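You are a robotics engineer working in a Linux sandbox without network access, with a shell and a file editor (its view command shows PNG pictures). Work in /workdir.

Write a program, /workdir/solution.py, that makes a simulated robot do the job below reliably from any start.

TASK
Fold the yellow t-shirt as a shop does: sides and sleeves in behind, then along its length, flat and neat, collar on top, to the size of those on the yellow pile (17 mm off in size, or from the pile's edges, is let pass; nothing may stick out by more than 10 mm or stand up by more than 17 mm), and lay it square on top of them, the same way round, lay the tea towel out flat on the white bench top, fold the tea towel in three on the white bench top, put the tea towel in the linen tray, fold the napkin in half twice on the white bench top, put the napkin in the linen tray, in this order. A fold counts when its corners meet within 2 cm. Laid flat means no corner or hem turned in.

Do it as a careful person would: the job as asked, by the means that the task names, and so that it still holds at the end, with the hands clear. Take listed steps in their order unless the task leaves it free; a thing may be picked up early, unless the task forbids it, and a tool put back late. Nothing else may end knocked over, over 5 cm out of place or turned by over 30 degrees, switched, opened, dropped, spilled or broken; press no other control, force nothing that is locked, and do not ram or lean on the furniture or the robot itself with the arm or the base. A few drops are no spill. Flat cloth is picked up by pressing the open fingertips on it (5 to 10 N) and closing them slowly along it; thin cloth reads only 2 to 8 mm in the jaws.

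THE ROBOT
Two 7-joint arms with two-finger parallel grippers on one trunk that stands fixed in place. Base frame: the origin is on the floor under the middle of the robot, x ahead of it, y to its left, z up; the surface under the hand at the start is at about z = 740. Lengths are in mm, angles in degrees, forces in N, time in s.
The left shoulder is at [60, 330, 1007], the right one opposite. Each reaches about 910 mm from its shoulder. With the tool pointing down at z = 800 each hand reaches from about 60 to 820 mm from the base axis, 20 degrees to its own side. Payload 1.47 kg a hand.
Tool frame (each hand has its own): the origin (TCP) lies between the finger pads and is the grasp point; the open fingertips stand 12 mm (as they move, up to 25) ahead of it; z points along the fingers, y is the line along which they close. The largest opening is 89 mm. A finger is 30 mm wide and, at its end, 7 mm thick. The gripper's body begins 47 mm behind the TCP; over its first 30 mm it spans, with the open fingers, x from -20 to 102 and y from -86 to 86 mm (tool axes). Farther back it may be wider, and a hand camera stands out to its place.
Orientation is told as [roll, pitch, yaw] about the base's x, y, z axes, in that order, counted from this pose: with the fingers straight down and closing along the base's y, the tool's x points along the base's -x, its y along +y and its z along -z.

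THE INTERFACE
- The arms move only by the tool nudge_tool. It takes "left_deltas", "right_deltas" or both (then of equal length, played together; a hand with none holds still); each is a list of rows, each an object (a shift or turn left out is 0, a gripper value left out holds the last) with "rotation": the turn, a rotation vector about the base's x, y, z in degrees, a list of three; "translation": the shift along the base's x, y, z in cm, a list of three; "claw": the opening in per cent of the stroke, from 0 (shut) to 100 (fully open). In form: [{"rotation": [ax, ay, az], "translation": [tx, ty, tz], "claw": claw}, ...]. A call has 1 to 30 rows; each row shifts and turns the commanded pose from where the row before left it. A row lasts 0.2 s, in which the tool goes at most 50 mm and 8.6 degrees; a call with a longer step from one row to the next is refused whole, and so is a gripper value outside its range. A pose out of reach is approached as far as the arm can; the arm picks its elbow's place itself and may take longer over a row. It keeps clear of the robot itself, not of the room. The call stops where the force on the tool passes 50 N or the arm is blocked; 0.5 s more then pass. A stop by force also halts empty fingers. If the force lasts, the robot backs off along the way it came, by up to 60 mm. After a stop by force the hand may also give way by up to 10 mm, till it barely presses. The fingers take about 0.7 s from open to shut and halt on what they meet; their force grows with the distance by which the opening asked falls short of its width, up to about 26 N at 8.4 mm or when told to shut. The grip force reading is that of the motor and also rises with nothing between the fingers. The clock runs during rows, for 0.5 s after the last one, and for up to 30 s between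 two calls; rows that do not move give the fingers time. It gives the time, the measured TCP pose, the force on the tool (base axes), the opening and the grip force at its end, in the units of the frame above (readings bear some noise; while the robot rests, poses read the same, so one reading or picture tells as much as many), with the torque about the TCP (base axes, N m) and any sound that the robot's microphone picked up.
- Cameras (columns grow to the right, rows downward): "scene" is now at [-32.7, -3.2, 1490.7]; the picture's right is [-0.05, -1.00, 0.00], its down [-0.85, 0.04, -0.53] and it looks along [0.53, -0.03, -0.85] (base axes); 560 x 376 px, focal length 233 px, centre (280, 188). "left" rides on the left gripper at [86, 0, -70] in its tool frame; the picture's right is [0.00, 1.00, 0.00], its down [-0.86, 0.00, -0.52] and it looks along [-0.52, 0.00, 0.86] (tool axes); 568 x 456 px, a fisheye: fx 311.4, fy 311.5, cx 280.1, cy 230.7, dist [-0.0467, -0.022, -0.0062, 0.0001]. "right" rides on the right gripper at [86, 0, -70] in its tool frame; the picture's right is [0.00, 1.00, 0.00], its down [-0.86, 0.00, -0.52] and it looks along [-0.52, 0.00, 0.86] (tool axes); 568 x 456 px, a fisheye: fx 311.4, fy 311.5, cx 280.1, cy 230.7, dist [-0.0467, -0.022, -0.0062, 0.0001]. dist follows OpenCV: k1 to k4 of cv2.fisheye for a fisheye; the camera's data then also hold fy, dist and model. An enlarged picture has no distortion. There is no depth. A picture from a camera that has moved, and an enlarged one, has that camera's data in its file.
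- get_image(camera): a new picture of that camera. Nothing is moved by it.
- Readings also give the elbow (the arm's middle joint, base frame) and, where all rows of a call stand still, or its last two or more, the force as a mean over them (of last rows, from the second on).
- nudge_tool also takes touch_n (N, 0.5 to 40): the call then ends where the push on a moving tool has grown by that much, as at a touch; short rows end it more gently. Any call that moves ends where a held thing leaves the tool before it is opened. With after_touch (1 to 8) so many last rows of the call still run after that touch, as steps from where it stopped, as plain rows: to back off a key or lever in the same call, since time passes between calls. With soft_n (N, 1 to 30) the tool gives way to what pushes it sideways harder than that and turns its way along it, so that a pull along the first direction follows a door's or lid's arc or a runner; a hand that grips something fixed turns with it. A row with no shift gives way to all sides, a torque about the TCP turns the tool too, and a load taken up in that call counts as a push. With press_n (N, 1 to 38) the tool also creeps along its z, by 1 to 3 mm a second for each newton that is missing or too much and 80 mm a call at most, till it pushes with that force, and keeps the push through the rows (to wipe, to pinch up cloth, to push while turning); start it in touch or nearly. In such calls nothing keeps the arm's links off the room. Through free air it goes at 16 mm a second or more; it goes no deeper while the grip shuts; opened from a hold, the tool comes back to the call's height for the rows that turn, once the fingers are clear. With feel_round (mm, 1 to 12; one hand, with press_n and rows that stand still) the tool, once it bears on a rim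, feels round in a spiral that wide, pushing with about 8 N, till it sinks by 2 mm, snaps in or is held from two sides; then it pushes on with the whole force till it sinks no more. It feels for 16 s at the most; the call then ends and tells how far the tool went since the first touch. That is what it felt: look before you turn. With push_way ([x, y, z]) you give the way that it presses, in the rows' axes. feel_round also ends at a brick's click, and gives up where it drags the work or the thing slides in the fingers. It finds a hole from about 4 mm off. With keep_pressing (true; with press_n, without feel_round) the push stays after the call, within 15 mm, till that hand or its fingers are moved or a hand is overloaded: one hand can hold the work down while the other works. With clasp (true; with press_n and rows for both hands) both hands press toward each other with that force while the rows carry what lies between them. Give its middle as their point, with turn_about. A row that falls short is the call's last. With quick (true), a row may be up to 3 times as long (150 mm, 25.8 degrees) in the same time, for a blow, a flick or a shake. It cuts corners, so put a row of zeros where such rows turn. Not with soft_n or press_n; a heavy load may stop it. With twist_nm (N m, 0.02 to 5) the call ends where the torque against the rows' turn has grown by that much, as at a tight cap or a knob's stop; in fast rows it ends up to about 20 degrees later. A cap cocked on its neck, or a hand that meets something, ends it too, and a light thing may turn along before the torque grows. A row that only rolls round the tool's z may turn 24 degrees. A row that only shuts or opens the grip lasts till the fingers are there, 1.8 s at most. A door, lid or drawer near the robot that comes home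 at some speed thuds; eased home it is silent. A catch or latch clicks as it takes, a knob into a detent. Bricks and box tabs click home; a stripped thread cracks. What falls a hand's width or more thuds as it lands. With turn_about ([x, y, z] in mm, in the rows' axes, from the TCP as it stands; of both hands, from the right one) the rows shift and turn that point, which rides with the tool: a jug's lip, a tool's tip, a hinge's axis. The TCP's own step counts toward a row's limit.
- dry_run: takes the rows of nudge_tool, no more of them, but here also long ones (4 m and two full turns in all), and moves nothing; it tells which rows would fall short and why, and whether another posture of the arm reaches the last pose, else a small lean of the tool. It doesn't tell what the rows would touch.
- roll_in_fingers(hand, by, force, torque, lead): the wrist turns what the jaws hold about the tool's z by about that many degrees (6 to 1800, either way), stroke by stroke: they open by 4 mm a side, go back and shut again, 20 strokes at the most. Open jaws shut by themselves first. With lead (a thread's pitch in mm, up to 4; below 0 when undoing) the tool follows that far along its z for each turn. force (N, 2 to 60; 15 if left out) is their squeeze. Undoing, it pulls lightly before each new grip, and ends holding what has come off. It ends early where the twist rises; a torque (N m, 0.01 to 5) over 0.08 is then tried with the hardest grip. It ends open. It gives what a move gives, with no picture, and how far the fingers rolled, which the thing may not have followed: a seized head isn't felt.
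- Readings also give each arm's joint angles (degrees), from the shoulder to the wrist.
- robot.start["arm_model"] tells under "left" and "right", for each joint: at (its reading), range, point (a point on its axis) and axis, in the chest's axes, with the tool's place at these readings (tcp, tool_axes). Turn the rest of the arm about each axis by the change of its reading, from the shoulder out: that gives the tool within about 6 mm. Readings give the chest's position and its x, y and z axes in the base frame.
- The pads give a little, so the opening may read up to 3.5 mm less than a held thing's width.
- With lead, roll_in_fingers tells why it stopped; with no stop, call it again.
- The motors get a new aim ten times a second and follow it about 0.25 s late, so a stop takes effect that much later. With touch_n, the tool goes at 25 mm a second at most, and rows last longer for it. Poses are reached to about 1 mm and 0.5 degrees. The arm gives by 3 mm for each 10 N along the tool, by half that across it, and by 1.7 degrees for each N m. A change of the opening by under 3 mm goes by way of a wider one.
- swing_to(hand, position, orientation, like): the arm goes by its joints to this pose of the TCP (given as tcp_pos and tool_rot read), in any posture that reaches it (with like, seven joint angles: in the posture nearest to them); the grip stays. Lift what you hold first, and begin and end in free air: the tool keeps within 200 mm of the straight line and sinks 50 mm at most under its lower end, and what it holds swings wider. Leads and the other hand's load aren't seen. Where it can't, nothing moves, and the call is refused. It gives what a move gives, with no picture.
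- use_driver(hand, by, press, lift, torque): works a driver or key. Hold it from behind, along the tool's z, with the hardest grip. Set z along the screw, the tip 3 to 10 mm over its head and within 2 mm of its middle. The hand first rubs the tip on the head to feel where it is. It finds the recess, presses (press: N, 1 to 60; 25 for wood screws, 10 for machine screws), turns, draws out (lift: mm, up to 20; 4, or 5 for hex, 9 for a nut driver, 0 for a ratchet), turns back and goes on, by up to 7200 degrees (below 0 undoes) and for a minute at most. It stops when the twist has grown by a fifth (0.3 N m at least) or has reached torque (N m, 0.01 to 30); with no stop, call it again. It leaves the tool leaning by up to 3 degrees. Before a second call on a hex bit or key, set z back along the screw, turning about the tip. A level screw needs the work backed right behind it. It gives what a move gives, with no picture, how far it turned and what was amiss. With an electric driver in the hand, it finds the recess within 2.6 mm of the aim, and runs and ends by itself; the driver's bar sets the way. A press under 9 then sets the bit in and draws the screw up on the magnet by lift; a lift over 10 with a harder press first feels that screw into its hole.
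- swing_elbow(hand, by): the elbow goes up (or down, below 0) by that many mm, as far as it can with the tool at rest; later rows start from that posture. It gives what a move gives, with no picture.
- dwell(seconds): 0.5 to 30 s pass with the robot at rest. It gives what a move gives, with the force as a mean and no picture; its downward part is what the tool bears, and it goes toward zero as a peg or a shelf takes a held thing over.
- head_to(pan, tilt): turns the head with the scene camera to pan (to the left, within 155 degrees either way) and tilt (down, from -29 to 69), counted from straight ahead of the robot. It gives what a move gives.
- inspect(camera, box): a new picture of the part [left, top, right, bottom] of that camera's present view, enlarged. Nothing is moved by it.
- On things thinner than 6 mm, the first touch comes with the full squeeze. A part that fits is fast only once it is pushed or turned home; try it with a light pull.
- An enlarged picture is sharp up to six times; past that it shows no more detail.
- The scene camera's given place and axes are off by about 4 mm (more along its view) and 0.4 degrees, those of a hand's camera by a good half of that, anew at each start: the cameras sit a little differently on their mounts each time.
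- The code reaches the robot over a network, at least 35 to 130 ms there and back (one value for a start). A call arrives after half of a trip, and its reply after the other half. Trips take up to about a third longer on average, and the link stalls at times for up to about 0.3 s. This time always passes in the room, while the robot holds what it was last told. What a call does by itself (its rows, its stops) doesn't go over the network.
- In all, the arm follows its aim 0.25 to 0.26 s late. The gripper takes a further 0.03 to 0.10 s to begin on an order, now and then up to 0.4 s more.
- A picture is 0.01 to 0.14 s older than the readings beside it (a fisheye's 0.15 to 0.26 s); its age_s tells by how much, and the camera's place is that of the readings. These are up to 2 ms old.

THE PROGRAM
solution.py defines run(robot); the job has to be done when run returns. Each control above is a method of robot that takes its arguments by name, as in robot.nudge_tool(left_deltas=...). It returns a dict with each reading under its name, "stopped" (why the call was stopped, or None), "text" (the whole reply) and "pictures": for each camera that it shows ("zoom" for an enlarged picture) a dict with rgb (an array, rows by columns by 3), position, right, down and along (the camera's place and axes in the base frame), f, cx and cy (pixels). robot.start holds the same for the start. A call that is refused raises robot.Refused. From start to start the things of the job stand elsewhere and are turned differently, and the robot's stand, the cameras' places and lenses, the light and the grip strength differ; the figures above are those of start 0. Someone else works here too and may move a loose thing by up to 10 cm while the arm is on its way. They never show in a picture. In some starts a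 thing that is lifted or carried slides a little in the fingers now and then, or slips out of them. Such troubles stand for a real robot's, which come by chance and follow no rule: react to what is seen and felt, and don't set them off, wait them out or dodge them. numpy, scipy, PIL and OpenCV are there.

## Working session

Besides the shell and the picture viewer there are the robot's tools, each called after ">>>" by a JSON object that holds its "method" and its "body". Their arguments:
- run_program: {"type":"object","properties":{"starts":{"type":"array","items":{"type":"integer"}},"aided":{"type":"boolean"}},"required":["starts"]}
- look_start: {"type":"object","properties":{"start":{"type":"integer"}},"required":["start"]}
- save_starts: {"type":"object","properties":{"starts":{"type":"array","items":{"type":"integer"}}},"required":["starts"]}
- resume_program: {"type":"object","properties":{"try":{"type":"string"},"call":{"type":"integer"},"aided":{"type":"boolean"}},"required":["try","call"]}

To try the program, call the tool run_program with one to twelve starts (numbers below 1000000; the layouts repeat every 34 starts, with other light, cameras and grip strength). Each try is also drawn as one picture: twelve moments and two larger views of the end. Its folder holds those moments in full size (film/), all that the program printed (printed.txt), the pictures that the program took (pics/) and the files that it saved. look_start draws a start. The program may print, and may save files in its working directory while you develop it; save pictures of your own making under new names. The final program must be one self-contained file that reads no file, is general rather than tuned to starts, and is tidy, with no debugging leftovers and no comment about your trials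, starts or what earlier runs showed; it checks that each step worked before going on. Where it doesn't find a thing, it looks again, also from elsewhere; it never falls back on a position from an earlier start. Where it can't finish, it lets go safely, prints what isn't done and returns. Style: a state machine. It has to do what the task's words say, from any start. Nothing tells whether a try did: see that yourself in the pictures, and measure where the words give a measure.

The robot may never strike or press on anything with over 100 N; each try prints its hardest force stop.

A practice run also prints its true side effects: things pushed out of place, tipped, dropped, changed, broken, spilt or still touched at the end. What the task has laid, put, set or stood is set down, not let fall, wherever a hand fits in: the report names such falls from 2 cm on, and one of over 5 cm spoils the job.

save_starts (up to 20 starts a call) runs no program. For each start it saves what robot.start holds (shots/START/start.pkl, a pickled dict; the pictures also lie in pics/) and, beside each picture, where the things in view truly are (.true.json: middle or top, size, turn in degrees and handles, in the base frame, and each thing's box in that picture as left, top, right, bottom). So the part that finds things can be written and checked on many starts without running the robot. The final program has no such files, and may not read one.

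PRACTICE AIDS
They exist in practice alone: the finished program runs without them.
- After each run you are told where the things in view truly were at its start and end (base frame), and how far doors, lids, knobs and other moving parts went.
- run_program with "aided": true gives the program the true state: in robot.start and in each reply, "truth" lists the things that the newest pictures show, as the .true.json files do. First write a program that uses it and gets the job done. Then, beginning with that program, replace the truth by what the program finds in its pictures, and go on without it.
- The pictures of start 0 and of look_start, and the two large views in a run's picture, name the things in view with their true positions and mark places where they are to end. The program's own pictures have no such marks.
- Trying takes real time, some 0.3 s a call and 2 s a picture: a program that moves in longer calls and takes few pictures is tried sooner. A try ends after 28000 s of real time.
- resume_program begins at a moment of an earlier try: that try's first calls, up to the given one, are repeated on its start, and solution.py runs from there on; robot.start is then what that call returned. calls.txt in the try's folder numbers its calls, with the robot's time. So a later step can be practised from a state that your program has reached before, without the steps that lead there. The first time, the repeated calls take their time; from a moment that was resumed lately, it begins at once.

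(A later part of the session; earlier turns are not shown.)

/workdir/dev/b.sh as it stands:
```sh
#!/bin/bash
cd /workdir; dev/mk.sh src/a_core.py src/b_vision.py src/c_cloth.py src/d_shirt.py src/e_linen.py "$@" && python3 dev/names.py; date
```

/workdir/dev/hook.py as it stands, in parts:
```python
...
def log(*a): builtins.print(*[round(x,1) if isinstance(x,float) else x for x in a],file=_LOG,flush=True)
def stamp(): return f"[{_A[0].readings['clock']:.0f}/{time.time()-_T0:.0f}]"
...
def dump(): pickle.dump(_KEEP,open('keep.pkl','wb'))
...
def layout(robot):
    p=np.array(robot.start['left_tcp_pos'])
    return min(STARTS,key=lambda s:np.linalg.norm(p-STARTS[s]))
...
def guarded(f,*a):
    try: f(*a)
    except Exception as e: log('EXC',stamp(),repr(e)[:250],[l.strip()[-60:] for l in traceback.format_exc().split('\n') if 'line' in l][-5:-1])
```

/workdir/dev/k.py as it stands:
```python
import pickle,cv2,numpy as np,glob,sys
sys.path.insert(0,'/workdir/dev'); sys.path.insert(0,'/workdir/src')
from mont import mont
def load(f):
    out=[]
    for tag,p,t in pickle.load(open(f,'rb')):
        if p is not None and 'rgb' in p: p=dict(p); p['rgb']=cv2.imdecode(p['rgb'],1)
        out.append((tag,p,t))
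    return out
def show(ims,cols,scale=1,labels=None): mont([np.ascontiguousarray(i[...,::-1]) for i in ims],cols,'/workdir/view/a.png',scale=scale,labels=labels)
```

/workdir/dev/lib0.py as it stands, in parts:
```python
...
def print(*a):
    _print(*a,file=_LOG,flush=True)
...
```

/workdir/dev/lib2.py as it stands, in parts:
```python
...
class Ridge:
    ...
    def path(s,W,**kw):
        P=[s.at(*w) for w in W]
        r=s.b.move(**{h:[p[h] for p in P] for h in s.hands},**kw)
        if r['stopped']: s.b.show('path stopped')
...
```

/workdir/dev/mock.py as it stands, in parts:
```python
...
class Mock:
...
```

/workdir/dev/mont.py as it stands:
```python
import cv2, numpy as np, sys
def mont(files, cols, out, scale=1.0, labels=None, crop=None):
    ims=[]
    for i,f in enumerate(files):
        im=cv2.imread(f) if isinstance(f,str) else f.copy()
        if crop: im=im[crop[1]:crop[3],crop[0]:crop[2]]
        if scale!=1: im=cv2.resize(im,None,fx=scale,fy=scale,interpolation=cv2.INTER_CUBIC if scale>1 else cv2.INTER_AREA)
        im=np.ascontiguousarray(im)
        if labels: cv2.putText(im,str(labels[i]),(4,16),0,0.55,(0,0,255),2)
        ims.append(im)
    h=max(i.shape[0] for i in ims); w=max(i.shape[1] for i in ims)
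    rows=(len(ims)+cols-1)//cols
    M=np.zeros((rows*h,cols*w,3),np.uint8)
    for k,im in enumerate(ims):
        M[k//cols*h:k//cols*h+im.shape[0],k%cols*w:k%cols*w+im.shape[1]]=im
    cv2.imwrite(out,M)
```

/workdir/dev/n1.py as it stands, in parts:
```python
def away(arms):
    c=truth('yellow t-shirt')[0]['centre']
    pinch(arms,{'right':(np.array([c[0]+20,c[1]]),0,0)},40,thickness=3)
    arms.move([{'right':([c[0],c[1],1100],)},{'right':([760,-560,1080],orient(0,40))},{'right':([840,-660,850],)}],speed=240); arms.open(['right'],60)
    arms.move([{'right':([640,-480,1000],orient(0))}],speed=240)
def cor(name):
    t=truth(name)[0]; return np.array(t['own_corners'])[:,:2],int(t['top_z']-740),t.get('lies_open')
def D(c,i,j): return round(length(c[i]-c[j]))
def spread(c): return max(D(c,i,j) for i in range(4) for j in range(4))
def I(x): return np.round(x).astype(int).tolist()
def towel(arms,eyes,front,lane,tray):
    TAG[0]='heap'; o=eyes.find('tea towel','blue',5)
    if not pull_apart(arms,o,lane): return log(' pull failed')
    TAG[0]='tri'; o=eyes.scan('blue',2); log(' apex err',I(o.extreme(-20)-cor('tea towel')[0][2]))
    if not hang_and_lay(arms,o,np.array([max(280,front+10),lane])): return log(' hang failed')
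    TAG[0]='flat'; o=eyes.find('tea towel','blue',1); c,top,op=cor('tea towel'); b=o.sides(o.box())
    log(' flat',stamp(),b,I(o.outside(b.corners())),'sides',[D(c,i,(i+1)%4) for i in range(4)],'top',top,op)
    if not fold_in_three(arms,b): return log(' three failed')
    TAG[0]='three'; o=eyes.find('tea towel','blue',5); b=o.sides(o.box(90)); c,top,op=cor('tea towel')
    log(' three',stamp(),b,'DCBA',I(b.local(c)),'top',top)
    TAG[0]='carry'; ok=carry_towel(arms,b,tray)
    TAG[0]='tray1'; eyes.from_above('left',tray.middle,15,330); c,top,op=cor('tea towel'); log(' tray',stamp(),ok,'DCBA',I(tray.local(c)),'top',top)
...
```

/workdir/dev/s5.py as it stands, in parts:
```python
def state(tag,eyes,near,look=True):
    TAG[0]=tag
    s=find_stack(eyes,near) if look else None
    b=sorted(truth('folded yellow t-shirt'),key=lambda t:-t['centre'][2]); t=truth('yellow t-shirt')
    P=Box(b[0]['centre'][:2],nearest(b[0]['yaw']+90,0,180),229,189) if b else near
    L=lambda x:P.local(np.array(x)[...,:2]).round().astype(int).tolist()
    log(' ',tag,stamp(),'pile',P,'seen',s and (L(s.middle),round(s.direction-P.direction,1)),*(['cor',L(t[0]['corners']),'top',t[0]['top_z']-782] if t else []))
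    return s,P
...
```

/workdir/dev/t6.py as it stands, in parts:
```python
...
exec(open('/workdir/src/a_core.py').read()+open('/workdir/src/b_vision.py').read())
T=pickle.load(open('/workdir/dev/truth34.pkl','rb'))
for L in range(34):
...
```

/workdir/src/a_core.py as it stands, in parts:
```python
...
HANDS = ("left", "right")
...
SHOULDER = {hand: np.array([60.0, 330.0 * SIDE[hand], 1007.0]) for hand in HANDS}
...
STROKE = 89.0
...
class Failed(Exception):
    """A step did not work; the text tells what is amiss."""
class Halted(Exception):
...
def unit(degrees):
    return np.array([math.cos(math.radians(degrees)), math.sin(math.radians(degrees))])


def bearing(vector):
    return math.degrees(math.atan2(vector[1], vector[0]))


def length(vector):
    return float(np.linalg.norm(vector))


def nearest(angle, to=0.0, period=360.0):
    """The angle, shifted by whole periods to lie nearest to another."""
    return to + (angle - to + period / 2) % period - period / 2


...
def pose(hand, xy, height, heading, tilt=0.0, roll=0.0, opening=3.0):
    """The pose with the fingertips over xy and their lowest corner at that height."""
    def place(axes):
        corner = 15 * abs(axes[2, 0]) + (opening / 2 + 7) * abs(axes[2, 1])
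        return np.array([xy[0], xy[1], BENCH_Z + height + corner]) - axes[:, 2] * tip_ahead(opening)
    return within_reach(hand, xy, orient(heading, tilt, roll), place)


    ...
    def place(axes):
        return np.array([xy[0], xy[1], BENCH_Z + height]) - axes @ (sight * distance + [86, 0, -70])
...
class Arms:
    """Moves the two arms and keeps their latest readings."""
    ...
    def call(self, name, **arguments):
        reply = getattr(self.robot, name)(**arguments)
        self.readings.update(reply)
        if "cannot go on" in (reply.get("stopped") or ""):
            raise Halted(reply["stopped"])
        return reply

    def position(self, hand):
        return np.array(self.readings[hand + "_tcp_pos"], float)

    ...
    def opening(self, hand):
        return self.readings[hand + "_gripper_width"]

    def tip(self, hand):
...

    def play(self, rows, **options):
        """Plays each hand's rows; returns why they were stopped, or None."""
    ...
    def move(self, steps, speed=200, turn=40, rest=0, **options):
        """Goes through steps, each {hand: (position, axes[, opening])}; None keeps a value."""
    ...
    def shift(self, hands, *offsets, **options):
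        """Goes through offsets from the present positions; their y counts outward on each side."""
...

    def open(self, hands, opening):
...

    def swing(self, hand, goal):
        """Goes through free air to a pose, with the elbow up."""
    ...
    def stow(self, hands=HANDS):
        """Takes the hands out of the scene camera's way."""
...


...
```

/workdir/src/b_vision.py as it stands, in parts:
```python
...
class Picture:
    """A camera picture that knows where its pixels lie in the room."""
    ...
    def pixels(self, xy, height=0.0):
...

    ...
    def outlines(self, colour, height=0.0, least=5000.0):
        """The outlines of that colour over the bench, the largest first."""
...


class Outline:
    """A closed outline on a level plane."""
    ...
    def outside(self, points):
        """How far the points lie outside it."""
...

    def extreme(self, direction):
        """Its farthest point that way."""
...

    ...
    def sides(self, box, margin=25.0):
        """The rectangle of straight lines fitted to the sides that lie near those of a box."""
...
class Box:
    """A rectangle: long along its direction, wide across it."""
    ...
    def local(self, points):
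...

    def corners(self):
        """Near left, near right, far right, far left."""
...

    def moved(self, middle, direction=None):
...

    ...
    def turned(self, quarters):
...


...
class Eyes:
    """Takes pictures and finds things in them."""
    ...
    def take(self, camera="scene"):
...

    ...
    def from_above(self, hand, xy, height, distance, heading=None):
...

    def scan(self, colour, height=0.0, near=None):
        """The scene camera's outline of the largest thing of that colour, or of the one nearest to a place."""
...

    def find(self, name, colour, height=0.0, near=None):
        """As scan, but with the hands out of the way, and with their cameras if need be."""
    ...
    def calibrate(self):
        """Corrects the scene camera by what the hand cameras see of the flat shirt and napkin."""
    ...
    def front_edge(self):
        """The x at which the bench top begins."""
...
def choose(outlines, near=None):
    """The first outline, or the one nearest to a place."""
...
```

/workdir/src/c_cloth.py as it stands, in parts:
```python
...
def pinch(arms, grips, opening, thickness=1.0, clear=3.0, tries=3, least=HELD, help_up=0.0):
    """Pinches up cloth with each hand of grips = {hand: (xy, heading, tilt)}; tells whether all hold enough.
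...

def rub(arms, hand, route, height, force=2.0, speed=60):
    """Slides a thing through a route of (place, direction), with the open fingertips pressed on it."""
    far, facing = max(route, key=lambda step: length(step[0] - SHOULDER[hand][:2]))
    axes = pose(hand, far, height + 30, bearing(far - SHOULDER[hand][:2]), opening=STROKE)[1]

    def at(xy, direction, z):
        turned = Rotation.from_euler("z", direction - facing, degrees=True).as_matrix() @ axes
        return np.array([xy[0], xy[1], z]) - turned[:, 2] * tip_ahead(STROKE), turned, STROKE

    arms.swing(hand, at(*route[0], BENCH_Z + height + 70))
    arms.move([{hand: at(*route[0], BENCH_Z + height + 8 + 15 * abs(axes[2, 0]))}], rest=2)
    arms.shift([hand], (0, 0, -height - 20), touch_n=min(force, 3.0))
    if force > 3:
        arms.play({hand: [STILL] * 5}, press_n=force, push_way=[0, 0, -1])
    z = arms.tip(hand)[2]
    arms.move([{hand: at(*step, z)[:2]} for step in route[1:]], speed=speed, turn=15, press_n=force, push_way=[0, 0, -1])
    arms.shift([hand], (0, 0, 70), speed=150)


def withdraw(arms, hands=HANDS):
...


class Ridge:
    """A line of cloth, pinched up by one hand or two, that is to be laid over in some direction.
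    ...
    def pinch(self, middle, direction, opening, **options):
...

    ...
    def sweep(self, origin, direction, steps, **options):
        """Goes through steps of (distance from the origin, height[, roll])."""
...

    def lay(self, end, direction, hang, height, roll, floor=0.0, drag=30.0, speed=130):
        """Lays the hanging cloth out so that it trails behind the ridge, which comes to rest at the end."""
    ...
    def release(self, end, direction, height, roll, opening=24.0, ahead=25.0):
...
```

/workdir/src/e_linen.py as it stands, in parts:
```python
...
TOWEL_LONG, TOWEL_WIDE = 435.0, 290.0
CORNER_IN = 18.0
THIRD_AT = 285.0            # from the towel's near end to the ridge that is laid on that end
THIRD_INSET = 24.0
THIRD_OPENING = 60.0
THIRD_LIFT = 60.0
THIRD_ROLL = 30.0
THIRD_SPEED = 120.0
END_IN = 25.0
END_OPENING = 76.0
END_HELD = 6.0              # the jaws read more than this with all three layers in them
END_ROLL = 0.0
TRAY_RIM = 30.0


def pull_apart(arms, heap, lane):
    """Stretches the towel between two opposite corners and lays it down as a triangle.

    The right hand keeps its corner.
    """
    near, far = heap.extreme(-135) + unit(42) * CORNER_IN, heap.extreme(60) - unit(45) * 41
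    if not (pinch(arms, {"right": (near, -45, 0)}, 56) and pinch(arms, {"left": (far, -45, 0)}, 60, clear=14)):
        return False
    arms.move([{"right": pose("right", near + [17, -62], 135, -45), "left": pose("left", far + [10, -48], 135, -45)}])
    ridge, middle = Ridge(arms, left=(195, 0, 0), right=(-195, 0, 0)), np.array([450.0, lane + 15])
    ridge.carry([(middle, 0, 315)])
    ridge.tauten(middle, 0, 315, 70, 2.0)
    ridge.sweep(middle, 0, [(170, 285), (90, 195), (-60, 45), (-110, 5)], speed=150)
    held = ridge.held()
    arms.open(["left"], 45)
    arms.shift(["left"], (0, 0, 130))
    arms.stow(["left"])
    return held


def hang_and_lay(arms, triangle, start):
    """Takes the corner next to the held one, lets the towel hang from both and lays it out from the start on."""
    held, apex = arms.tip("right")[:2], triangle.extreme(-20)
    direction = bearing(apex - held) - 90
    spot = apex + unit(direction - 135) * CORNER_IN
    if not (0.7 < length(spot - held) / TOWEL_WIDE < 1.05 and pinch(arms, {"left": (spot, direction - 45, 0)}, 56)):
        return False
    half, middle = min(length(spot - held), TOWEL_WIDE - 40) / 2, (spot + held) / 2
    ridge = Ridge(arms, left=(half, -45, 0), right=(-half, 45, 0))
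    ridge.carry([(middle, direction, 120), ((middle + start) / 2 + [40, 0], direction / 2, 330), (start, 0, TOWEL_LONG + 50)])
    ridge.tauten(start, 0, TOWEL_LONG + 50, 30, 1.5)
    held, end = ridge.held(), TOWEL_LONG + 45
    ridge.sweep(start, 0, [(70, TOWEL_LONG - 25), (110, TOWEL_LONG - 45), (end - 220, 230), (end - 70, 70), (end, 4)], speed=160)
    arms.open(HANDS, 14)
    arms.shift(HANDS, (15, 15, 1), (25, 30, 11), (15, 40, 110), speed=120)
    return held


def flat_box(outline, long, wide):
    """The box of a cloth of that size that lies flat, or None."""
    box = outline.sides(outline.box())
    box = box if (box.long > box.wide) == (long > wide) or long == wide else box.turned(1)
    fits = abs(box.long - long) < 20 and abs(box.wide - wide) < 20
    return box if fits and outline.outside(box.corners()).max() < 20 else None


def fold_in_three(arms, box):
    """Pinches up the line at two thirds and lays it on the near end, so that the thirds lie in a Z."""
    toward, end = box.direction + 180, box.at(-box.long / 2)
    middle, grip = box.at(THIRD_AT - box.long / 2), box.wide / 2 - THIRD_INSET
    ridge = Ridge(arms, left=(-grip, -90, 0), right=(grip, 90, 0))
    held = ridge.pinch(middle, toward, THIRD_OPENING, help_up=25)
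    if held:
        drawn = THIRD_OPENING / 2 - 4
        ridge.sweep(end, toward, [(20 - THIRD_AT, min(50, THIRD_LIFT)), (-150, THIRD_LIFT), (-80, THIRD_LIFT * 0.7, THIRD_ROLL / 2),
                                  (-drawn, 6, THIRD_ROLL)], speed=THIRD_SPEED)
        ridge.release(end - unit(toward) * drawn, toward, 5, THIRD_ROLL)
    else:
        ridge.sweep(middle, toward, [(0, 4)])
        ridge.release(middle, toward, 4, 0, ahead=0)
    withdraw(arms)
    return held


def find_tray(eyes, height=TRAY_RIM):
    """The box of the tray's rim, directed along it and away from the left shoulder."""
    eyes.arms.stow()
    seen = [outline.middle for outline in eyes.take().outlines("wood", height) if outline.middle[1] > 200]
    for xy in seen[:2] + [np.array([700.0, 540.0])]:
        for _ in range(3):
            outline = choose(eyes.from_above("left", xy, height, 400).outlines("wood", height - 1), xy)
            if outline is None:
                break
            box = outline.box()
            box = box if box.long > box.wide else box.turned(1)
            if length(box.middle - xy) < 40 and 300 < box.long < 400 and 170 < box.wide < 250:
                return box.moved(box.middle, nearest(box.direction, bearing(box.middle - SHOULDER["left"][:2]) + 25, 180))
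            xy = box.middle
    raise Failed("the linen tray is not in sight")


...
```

View /workdir/view/a.png

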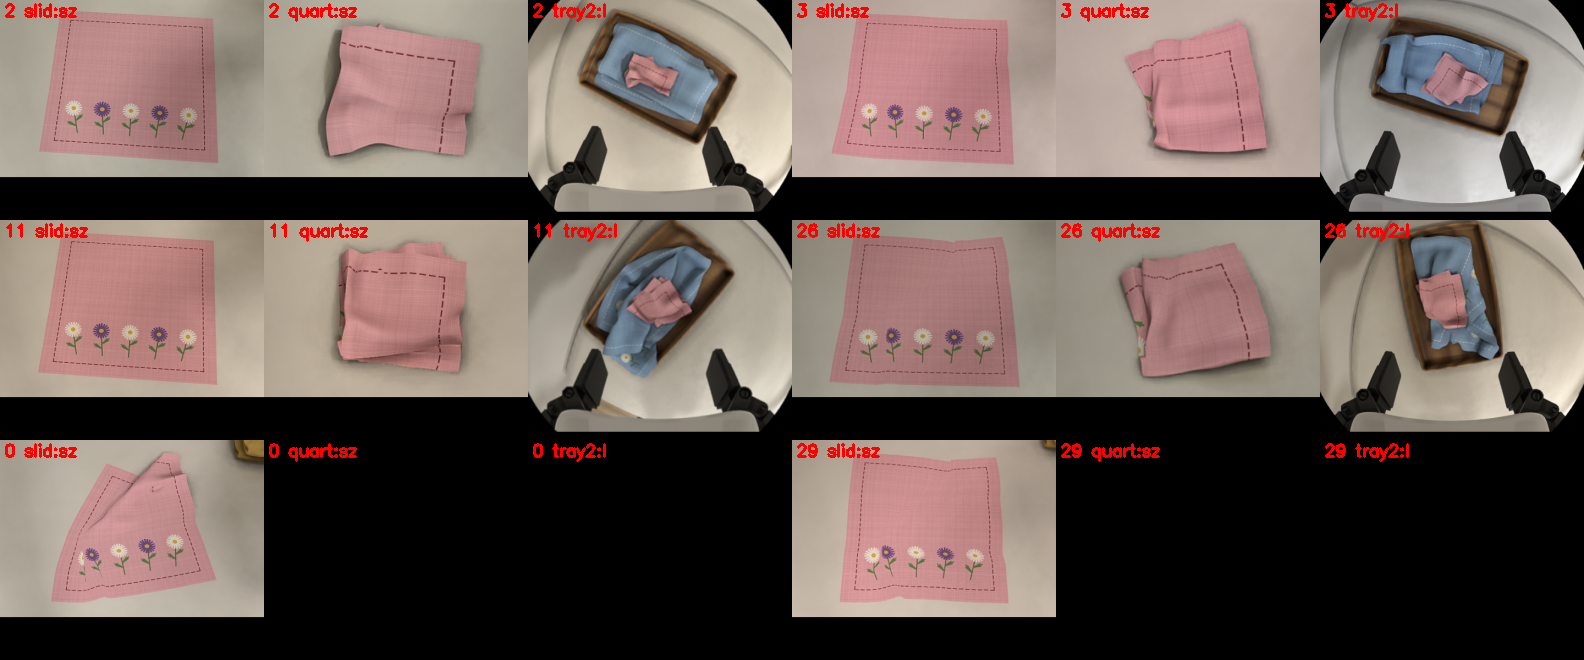

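```bash
cd /workdir && python3 - <<'E'
import sys; sys.path.insert(0,'dev')
from k import *
exec(open('src/a_core.py').read()+open('src/b_vision.py').read())
ims=[];labs=[]
for s in [0,29,10,8,12,17,5,26]:
    K=load(f'keep/r25/{s}.pkl')
    for want,idx in (('tri:sz',2),('flat:sz',2),('flat:sz',3)):
        tag,p,t=[k for k in K if k[0]==want][-1]
        c=np.array([x for x in t if x['name']=='tea towel'][0]['own_corners'][idx]); P=Picture(p); u,v=P.pixels(c[:2],c[2]-740)
        im=cv2.getRectSubPix(p['rgb'],(110,80),(float(u),float(v))); im=cv2.resize(im,None,fx=2.4,fy=2.4,interpolation=cv2.INTER_CUBIC); cv2.circle(im,(132,96),2,(255,0,0),-1)
        ims.append(im); labs.append(f'{s} {want[:4]} {"DCBA"[idx]} z{c[2]-740:.0f}')
show(ims,6,1,labs)
E
```

```text
(no output)
```

View /workdir/view/a.png

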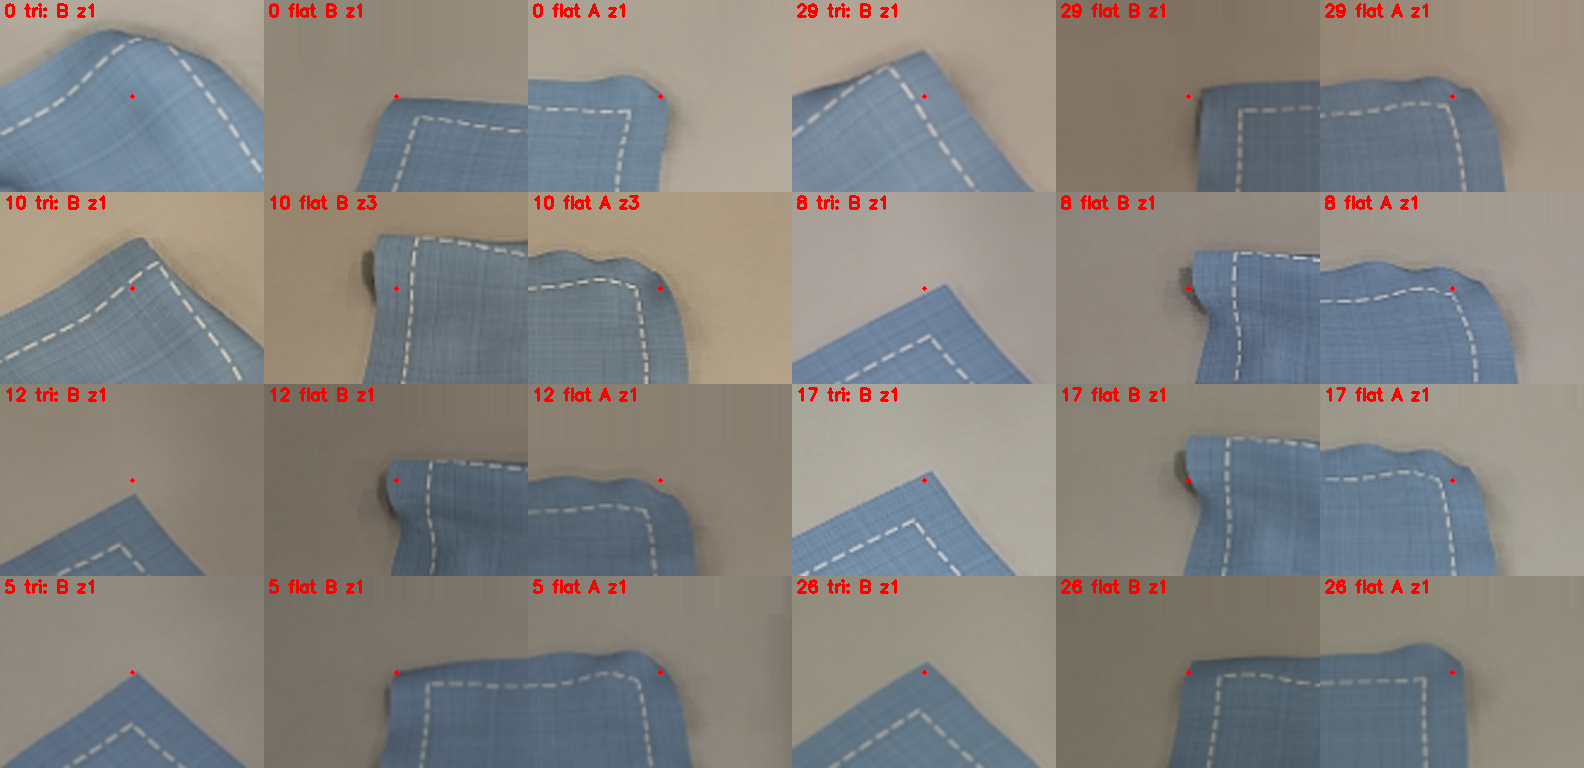

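```bash
cd /workdir
python3 - <<'E'
s=open('src/c_cloth.py').read()
old=s[s.index('def rub('):s.index('    def at(xy, direction, z):')]
s=s.replace(old,'''def rub(arms, hand, route, height, force, heading=None, speed=60):
    """Slides a thing through a route of (place, direction), with the open fingertips pressed on it."""
    far, facing = max(route, key=lambda step: length(step[0] - SHOULDER[hand][:2]))
    heading = bearing(far - SHOULDER[hand][:2]) if heading is None else facing + heading
    axes = pose(hand, far, height + 30, heading, opening=STROKE)[1]

''')
open('src/c_cloth.py','w').write(s)
s=open('src/e_linen.py').read()
s=s[:s.index('CORNER_IN =')]+'''CORNER_IN = 18.0
APEX_IN, APEX_OPENING = 18.0, 56.0
SPREAD_ROLL, SPREAD_HEIGHT, SPREAD_OPENING, SPREAD_IRON = -35.0, 4.0, 16.0, 22.0
THIRD_AT = 298.0            # from the towel's near end to the ridge that is laid on that end
THIRD_INSET = 22.0
THIRD_OPENING = 60.0
THIRD_LIFT, THIRD_LATE, THIRD_END = 60.0, 75.0, -18.0
THIRD_ROLL = 30.0
EDGE_IN, EDGE_OPENING, EDGE_ROLL = 20.0, 64.0, 0.0
TRAY_RIM = 30.0


'''+s[s.index('def pull_apart'):]
s=s.replace('unit(direction - 135) * CORNER_IN','unit(direction - 135) * APEX_IN').replace('(spot, direction - 45, 0)}, 56)','(spot, direction - 45, 0)}, APEX_OPENING)')
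old=s[s.index('    ridge.sweep(start, 0, [(70'):s.index('def flat_box')]
s=s.replace(old,'''    ridge.sweep(start, 0, [(70, TOWEL_LONG - 25), (110, TOWEL_LONG - 45), (end - 220, 230), (end - 70, 70, SPREAD_ROLL / 2),
                           (end, SPREAD_HEIGHT, SPREAD_ROLL)], speed=160)
    arms.open(HANDS, SPREAD_OPENING)
    if SPREAD_IRON:
        arms.shift(HANDS, (SPREAD_IRON, SPREAD_IRON, 0), speed=80)
    arms.move([{hand: (arms.position(hand) + [0, 0, 20], None, 36) for hand in HANDS}], rest=1)
    arms.shift(HANDS, (0, 15, 90), speed=150)
    return held


''')
old=s[s.index('        drawn = THIRD_OPENING'):s.index('    else:\n        ridge.sweep(middle, toward')]
s=s.replace(old,'''        ridge.sweep(end, toward, [(20 - THIRD_AT, 50), (-170, THIRD_LIFT), (-70, THIRD_LATE, THIRD_ROLL / 2),
                                  (THIRD_END - 12, THIRD_LATE / 2, THIRD_ROLL), (THIRD_END, 6, THIRD_ROLL)], speed=130)
        ridge.release(end + unit(toward) * THIRD_END, toward, 5, THIRD_ROLL)
''')
s=s[:s.index('def find_tray')]+'''def find_tray(eyes, guess=None):
    """The box of the tray's rim, directed across it and away from the left shoulder, or as the guess is."""
    if guess is None:
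        eyes.arms.stow()
        places = [outline.middle for outline in eyes.take().outlines("wood", TRAY_RIM) if outline.middle[1] > 200]
    else:
        places = [guess.middle]
    for xy in places[:2] + [np.array([700.0, 540.0])]:
        for _ in range(3):
            outline = choose(eyes.from_above("left", xy, TRAY_RIM, 400).outlines("wood", TRAY_RIM - 1), xy)
            if outline is None:
                break
            box = outline.box()
            box = box if box.long < box.wide else box.turned(1)
            if length(box.middle - xy) < 40 and 170 < box.long < 250 and 300 < box.wide < 400:
                near = bearing(box.middle - SHOULDER["left"][:2]) if guess is None else guess.direction
                return box.moved(box.middle, nearest(box.direction, near, 180))
            xy = box.middle
    raise Failed("the linen tray is not in sight")


def tray_route(home, parked):
    """Boxes that lead the tray away from the walls, turn it and bring it across the bench."""
    pivot = np.array([parked.middle[0], np.clip(home.middle[1] - 60, parked.middle[1] + 330, parked.middle[1] + 420)])
    turns = np.linspace(home.direction, parked.direction, math.ceil(abs(home.direction - parked.direction) / 12) + 1)
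    return [home] + [home.moved(pivot, direction) for direction in turns] + [parked]


def slide_tray(arms, route):
    """Takes the tray by its near side and slides it along a route; tells whether it was held all the way."""
    home = max(route, key=lambda box: box.middle[1])
    aside = np.clip(home.local(SHOULDER["left"][:2])[1] / 4, -110, 110) * (length(home.at(-home.long / 2) - SHOULDER["left"][:2]) > 660)
    turn = 90 if home.direction < 15 else -90

    def at(box, height):
        return {"left": pose("left", box.at(3 - box.long / 2, aside), height, box.direction + turn)}

    arms.swing("left", at(route[0], 110)["left"])
    arms.move([{"left": (*at(route[0], TRAY_RIM + 14)["left"], 26)}], rest=3)
    held = arms.move([at(route[0], 13)], touch_n=5) is None
    if held:
        arms.play({"left": [{"claw": 0}]})
        held = arms.opening("left") > 2 and arms.move([at(box, 13) for box in route[1:]], speed=110, turn=25, rest=1) is None
        arms.open(["left"], 22)
    arms.shift(["left"], (0, 0, 100))
    return held


def carry_towel(arms, box, tray):
    """Takes the folded towel by its far fold, which holds all layers, and lays it in the tray."""
    spot, hang = box.at(box.long / 2 - EDGE_IN), box.long - EDGE_IN - EDGE_OPENING / 2
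    grip = box.wide / 2 - THIRD_INSET - 3
    ridge = Ridge(arms, left=(grip, 90, 0), right=(-grip, -90, 0))
    held = ridge.pinch(spot, box.direction, EDGE_OPENING, thickness=3, clear=14)
    if held:
        end = tray.at(hang - box.long / 2)
        ridge.sweep(spot, box.direction, [(-10, 50), (-40, hang + 45)], speed=130)
        ridge.lay(end, tray.direction, hang, 11, EDGE_ROLL, floor=10, drag=20, speed=100)
        held = ridge.held()
        ridge.release(end, tray.direction, 10, EDGE_ROLL, ahead=25)
    else:
        ridge.release(spot, box.direction, 5, 0, ahead=0)
    withdraw(arms)
    return held


# ---------------------------------------------------------------- the napkin

NAPKIN_SIZE = 270.0
SLIDE_AHEAD = 45.0
HALF_INSET = 22.0
HALF_OPENING = 72.0
NAPKIN_ROLL = 48.0
SEED_AT, SEED_OPENING, SEED_LIFT = 67.0, 60.0, 55.0
QUARTER_AT = 0.55           # the share of the width from the first crease to the hand on the second
QUARTER_OPENING = 72.0
QUARTER_TWO, CREASE_TWO = 0, 0
CREASE_IN, CREASE_OPENING, CREASE_ROLL = 8.0, 42.0, 25.0


def fetch_napkin(arms, box, lane, place):
    """Slides the napkin along a lane in front of the pile to where both hands reach it."""
    route = [box, box.moved((lane, box.middle[1]), 0), box.moved((lane, max(box.middle[1], place[1] - 90)), 0), box.moved(place, 0)]
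    rub(arms, "right", [(step.at(0, SLIDE_AHEAD), step.direction) for step in route], 0, 2.0, heading=-90)


def lay_double(ridge, middle, direction, hang, travel, roll):
    """Lifts a ridge till both halves hang, and lays them out on each other."""
    ridge.sweep(middle, direction, [(0, 50), (-40, hang + 25)], speed=130)
    end = middle + unit(direction) * travel
    ridge.lay(end, direction, hang, 4, roll, drag=25)
    held = ridge.held()
    ridge.release(end, direction, 3, roll)
    return held


def fold_in_half(arms, box):
    """Folds the napkin so that the crease lies on the left."""
    grip, direction = box.long / 2 - HALF_INSET, box.direction + 90
    ridge = Ridge(arms, left=(grip, -90, 0), right=(-grip, -90, 0))
    held = ridge.pinch(box.middle, direction, HALF_OPENING, help_up=35)
    if held:
        held = lay_double(ridge, box.middle, direction, (box.wide - HALF_OPENING) / 2 + 3, 95, NAPKIN_ROLL)
    else:
        ridge.sweep(box.middle, direction, [(0, 4)])
        ridge.release(box.middle, direction, 4, 0, ahead=0)
    withdraw(arms)
    return held


def fold_in_quarters(arms, box):
    """Folds the halved napkin across, so that the second crease lies toward the robot."""
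    direction = box.direction + 180
    ridge = Ridge(arms, left=(0, -90, 0))
    hang = (box.long - QUARTER_OPENING) / 2 + 3
    if SEED_LIFT:
        seed = box.at(0, box.wide / 2 - SEED_AT)
        if ridge.pinch(seed, direction, SEED_OPENING, thickness=2, clear=8):
            ridge.sweep(seed, direction, [(0, SEED_LIFT), (0, 3)], speed=90)
            hang -= 10
        ridge.release(seed, direction, 3, 0, opening=30, ahead=0)
    spot = box.at(0, box.wide * (0.5 - QUARTER_AT))
    if QUARTER_TWO:
        arms.stow()
        ridge, spot = Ridge(arms, left=(-QUARTER_TWO, -90, -16), right=(QUARTER_TWO, 90, -16)), box.middle
    held = ridge.pinch(spot, direction, QUARTER_OPENING, thickness=2, clear=8, help_up=25) and lay_double(
        ridge, spot, direction, hang, 50 if QUARTER_TWO else 65, 22 if QUARTER_TWO else 45)
    withdraw(arms, list(ridge.hands))
    return held


def carry_napkin(arms, box, tray):
    """Takes the folded napkin by its second crease, which holds all layers, and lays it on the towel."""
    direction, hang = box.direction + 180, box.long - CREASE_IN - CREASE_OPENING / 2 + 5
    spot = box.at(CREASE_IN - box.long / 2)
    ridge = Ridge(arms, left=(-CREASE_TWO, -90, -16), right=(CREASE_TWO, 90, -16)) if CREASE_TWO else Ridge(arms, left=(0, -90, 0))
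    held = ridge.pinch(spot, direction, CREASE_OPENING, thickness=3, clear=14)
    if held:
        toward, end = tray.direction + 180, tray.at(box.long / 2 - hang)
        ridge.sweep(spot, direction, [(-15, 50), (-55, hang + 50)], speed=130)
        ridge.lay(end, toward, hang, 19, CREASE_ROLL, floor=15, drag=20, speed=100)
        held = ridge.held()
        ridge.release(end, toward, 18, CREASE_ROLL, ahead=15)
    else:
        ridge.release(spot, direction, 5, 0, ahead=0)
    withdraw(arms, list(ridge.hands))
    return held
'''
open('src/e_linen.py','w').write(s)
s=open('dev/n1.py').read()
s=s[:s.index('def towel(')]+'''def towel(arms,eyes,front,lane,home,parked):
    TAG[0]='heap'; o=eyes.find('tea towel','blue',5)
    if not pull_apart(arms,o,lane): return log(' pull failed')
    TAG[0]='tri'; o=eyes.scan('blue',2)
    if not hang_and_lay(arms,o,np.array([max(280,front+10),lane])): return log(' hang failed')
    TAG[0]='flat'; o=eyes.find('tea towel','blue',1); c,top,op=cor('tea towel'); b=o.sides(o.box())
    log(' flat',b,I(o.outside(b.corners())),'sides',[D(c,i,(i+1)%4) for i in range(4)],'top',top,str(op))
    eyes.from_above('left',b.at(130),0,330,0); arms.stow()
    if not fold_in_three(arms,b): return log(' three failed')
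    TAG[0]='three'; o=eyes.find('tea towel','blue',5); e=b.at(-b.long/2)[0]; b=o.sides(o.box()); c,top,op=cor('tea towel')
    log(' three',b,'slid',round(e-b.at(-b.long/2)[0]),'DCBA',I(b.local(c)),'top',top)
    TAG[0]='fetch'; parked.middle[0]=max(parked.middle[0],b.corners()[:,0].max()+145); ok=slide_tray(arms,tray_route(home,parked)); tray=find_tray(eyes,parked); log(' parked',ok,tray,'err',I(tray.middle-parked.middle))
    TAG[0]='carry'; ok=carry_towel(arms,b,tray)
    TAG[0]='tray1'; eyes.from_above('left',tray.middle,15,330); c,top,op=cor('tea towel'); log(' tray',ok,'DCBA',I(tray.local(c)),'top',top,str(op))
    return tray
def napkin(arms,eyes,front,tray,pile):
    TAG[0]='nap'; o=eyes.find('napkin','pink'); x=max(front+160,400); fetch_napkin(arms,o.box(),float(np.clip(pile-155,front+140,x)),np.array([x,-50.]))
    TAG[0]='slid'; o=eyes.find('napkin','pink'); b=o.sides(o.box()); log(' slid',b)
    if not fold_in_half(arms,b): return log(' half failed')
    TAG[0]='half'; o=eyes.find('napkin','pink',2); b=o.sides(o.box()); c,top,op=cor('napkin'); log(' half',b,I(b.local(c)),'top',top)
    if not fold_in_quarters(arms,b): return log(' quarter failed')
    TAG[0]='quart'; o=eyes.find('napkin','pink',4); b=o.sides(o.box()); c,top,op=cor('napkin'); log(' quart',b,'SPREAD',spread(c),I(b.local(c)),'top',top,str(op))
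    if tray is None: return
    ok=carry_napkin(arms,b,tray)
    TAG[0]='tray2'; eyes.from_above('left',tray.middle,15,280); c,top,op=cor('napkin'); log(' tray',ok,'SPREAD',spread(c),I(tray.local(c)),'top',top,str(op))
def clear(arms):
    arms.open(HANDS,45)
    for h in HANDS:
        if arms.position(h)[2]<900: arms.shift([h],(0,30,120))
def job(arms):
    eyes=Eyes(arms); arms.stow(); arms.call('head_to',pan=0,tilt=58); TAG[0]='cal'; eyes.calibrate(); front=eyes.front_edge()
    TAG[0]='nap'; nap=eyes.find('napkin','pink'); lane=max(25,nap.extreme(90)[1]+265,60); eyes.take(); away(arms)
    TAG[0]='tray'; home=find_tray(eyes); lane=min(lane,home.corners()[:,1].min()-215)
    p=PILES[L_[0]]; p=Box(p[:2],p[2]+90,229,189); lane=max(lane,p.corners()[:,1].max()+195); parked=home.moved((max(front+160,400)+270,lane),0); log(' lane',round(lane),'home',home)
    T=[None]; guarded(lambda:T.__setitem__(0,towel(arms,eyes,front,lane,home,parked))); clear(arms); guarded(napkin,arms,eyes,front,T[0],p.corners()[:,0].min())
    if T[0]: clear(arms); arms.stow(); TAG[0]='back'; t=find_tray(eyes,T[0]); ok=slide_tray(arms,[t]+tray_route(home,parked)[-2::-1]); t=find_tray(eyes,home); log(' back',stamp(),ok,I(t.middle-home.middle),round(t.direction-home.direction,1))
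L_=[0]
def run(robot):
    L=L_[0]=layout(robot)
    V=VARIANTS[L]; globals().update(V); log('L',L,' '.join(f"{k.lower().replace('opening','op')}={v}" for k,v in V.items()))
    guarded(job,Arms(robot)); dump()
'''
import pickle
T=pickle.load(open('dev/truth34.pkl','rb'))
P={}
for L in range(34):
    t=T[L].get('folded yellow t-shirt')
    if t: P[L]=[*t['centre'][:2],t['yaw']]
print(sorted(set(range(34))-set(P)))
P.update({1:[771,-314,-68],6:[810,-400,-81],7:[639,-357,-81],9:[766,-290,-113],11:[692,-431,-92],31:[881,-225,-85],10:[709,-313,-80],26:[696,-411,-75]})
open('dev/n1.py','w').write('PILES='+repr(P)+'\n'+s)
E
cat > dev/var.py <<'E'
VARIANTS={0:dict(),
 2:dict(SPREAD_IRON=0,THIRD_LATE=60,THIRD_END=-5,EDGE_IN=14,EDGE_OPENING=52,SEED_LIFT=0,QUARTER_AT=0.33,CREASE_TWO=38),
 3:dict(SPREAD_ROLL=0,SPREAD_IRON=0,SPREAD_HEIGHT=25,SPREAD_OPENING=40,THIRD_LATE=95,EDGE_ROLL=20,SEED_LIFT=0,QUARTER_TWO=38,CREASE_TWO=38,CREASE_IN=14,CREASE_OPENING=52),
 5:dict(SPREAD_ROLL=-50,THIRD_LIFT=75,THIRD_LATE=85,EDGE_IN=26,EDGE_OPENING=76,SEED_AT=22,SEED_LIFT=35,CREASE_IN=4,CREASE_OPENING=34,SLIDE_AHEAD=0),
 8:dict(APEX_IN=10,APEX_OPENING=44,THIRD_END=-8,EDGE_ROLL=-15,QUARTER_TWO=38,CREASE_TWO=38,SLIDE_AHEAD=80),
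 10:dict(SPREAD_ROLL=-20,SPREAD_IRON=35,THIRD_LIFT=50,THIRD_LATE=85,THIRD_ROLL=15,SEED_LIFT=0,QUARTER_AT=0.4,CREASE_IN=14,CREASE_OPENING=52,CREASE_ROLL=0),
 11:dict(SPREAD_ROLL=0,SPREAD_IRON=0,SPREAD_HEIGHT=1,SPREAD_OPENING=60,THIRD_LATE=110,EDGE_IN=10,EDGE_OPENING=44,QUARTER_AT=0.5,CREASE_ROLL=45),
 12:dict(SPREAD_ROLL=-50,SPREAD_IRON=0,SPREAD_OPENING=30,THIRD_END=0,THIRD_INSET=18,SEED_AT=22,SEED_LIFT=50,QUARTER_AT=0.65,CREASE_TWO=38,CREASE_ROLL=0,HALF_OPENING=66),
 15:dict(APEX_IN=12,APEX_OPENING=50,SPREAD_IRON=12,THIRD_LATE=60,THIRD_END=-18,EDGE_ROLL=25,SEED_LIFT=0,QUARTER_TWO=42,QUARTER_OPENING=60,CREASE_IN=4,CREASE_OPENING=34,CREASE_TWO=38),
 17:dict(SPREAD_HEIGHT=20,SPREAD_IRON=0,SPREAD_OPENING=36,THIRD_OPENING=50,THIRD_END=-12,EDGE_IN=14,EDGE_OPENING=64,SEED_LIFT=90,SEED_OPENING=48,QUARTER_OPENING=60,HALF_OPENING=78),
 26:dict(SPREAD_ROLL=-25,SPREAD_OPENING=24,THIRD_LIFT=75,THIRD_LATE=75,THIRD_END=-8,SEED_LIFT=0,QUARTER_AT=0.28,QUARTER_OPENING=60,CREASE_IN=10,CREASE_OPENING=36),
 29:dict(APEX_IN=24,APEX_OPENING=60,THIRD_LATE=90,THIRD_END=-10,THIRD_ROLL=0,SEED_AT=45,SEED_LIFT=45,QUARTER_AT=0.45,CREASE_IN=0,CREASE_OPENING=40,SLIDE_AHEAD=80)}
E
cat > dev/t7.py <<'E'
import sys,pickle; sys.path.insert(0,'/workdir/dev')
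from mock import Mock
exec(''.join(open(f'/workdir/src/{n}.py').read() for n in('a_core','b_vision','c_cloth','d_shirt','e_linen')))
T=pickle.load(open('/workdir/dev/truth34.pkl','rb'))
for L in range(34):
    m=Mock(globals()); a=Arms(m); t=T[L]['tray']; c=np.array(t['top'][:2]); front=T[L]['white bench top']['top'][0]-370
    home=Box(c,nearest(t['yaw']+90,bearing(c-SHOULDER['left'][:2]),180),210,350); lane=60; x=max(front+160,400); tray=home.moved((x+270,lane),0)
    r=tray_route(home,tray); tilts=[]; _c=m.chk
    m.chk=lambda:(_c(),tilts.append(math.degrees(math.acos(min(1,-m.R['left'][2,2])))))
    slide_tray(a,r); slide_tray(a,r[::-1]); by=T[L]['white bench top']['top'][1]
    cs=np.concatenate([p.toward(q,s).corners() for p,q in zip(r,r[1:]) for s in np.linspace(0,1,6)])
    if max(tilts)>0.5 or cs[:,0].max()>max(home.corners()[:,0].max()+1,front+730): print(L,'tilt',round(max(tilts)),'back',front+740-cs[:,0].max().round(),'left',by+810-cs[:,1].max().round())
    if L not in (0,31): continue
    cs=np.array(T[L]['tea towel']['own_corners'])[:,:2]; cs[1]+=20; s=max(280,front+10)
    pull_apart(a,Outline(cs),lane); h=a.tip('right')[:2]; hang_and_lay(a,Outline([h,h+[220,170],h+[0,480]]),np.array([s,lane])); a.stow()
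    fold_in_three(a,Box((s+305,lane),0,435,290)); carry_towel(a,Box((s+175,lane),0,145,290),tray); a.stow(); k=m.clock
    for QUARTER_TWO in (0,38):
        CREASE_TWO=QUARTER_TWO
        fetch_napkin(a,Box(T[L]['napkin']['centre'][:2],10,270,270),x-30,np.array([x,-50])); a.stow(); fold_in_half(a,Box((x,-50),0,270,270)); fold_in_quarters(a,Box((x,-10),0,270,135))
        carry_napkin(a,Box((x-30,-10),0,135,135),tray)
E
python3 dev/t7.py; dev/b.sh dev/hook.py dev/n1.py dev/var.py
```

```text
[1, 6, 7, 9, 10, 11, 13, 14, 15, 16, 17, 18, 20, 21, 22, 23, 24, 25, 26, 27, 28, 30, 31, 32, 33]
   ! <lambda> j7 left [632. 296. 778.] 162
built
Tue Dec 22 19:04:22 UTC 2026
```

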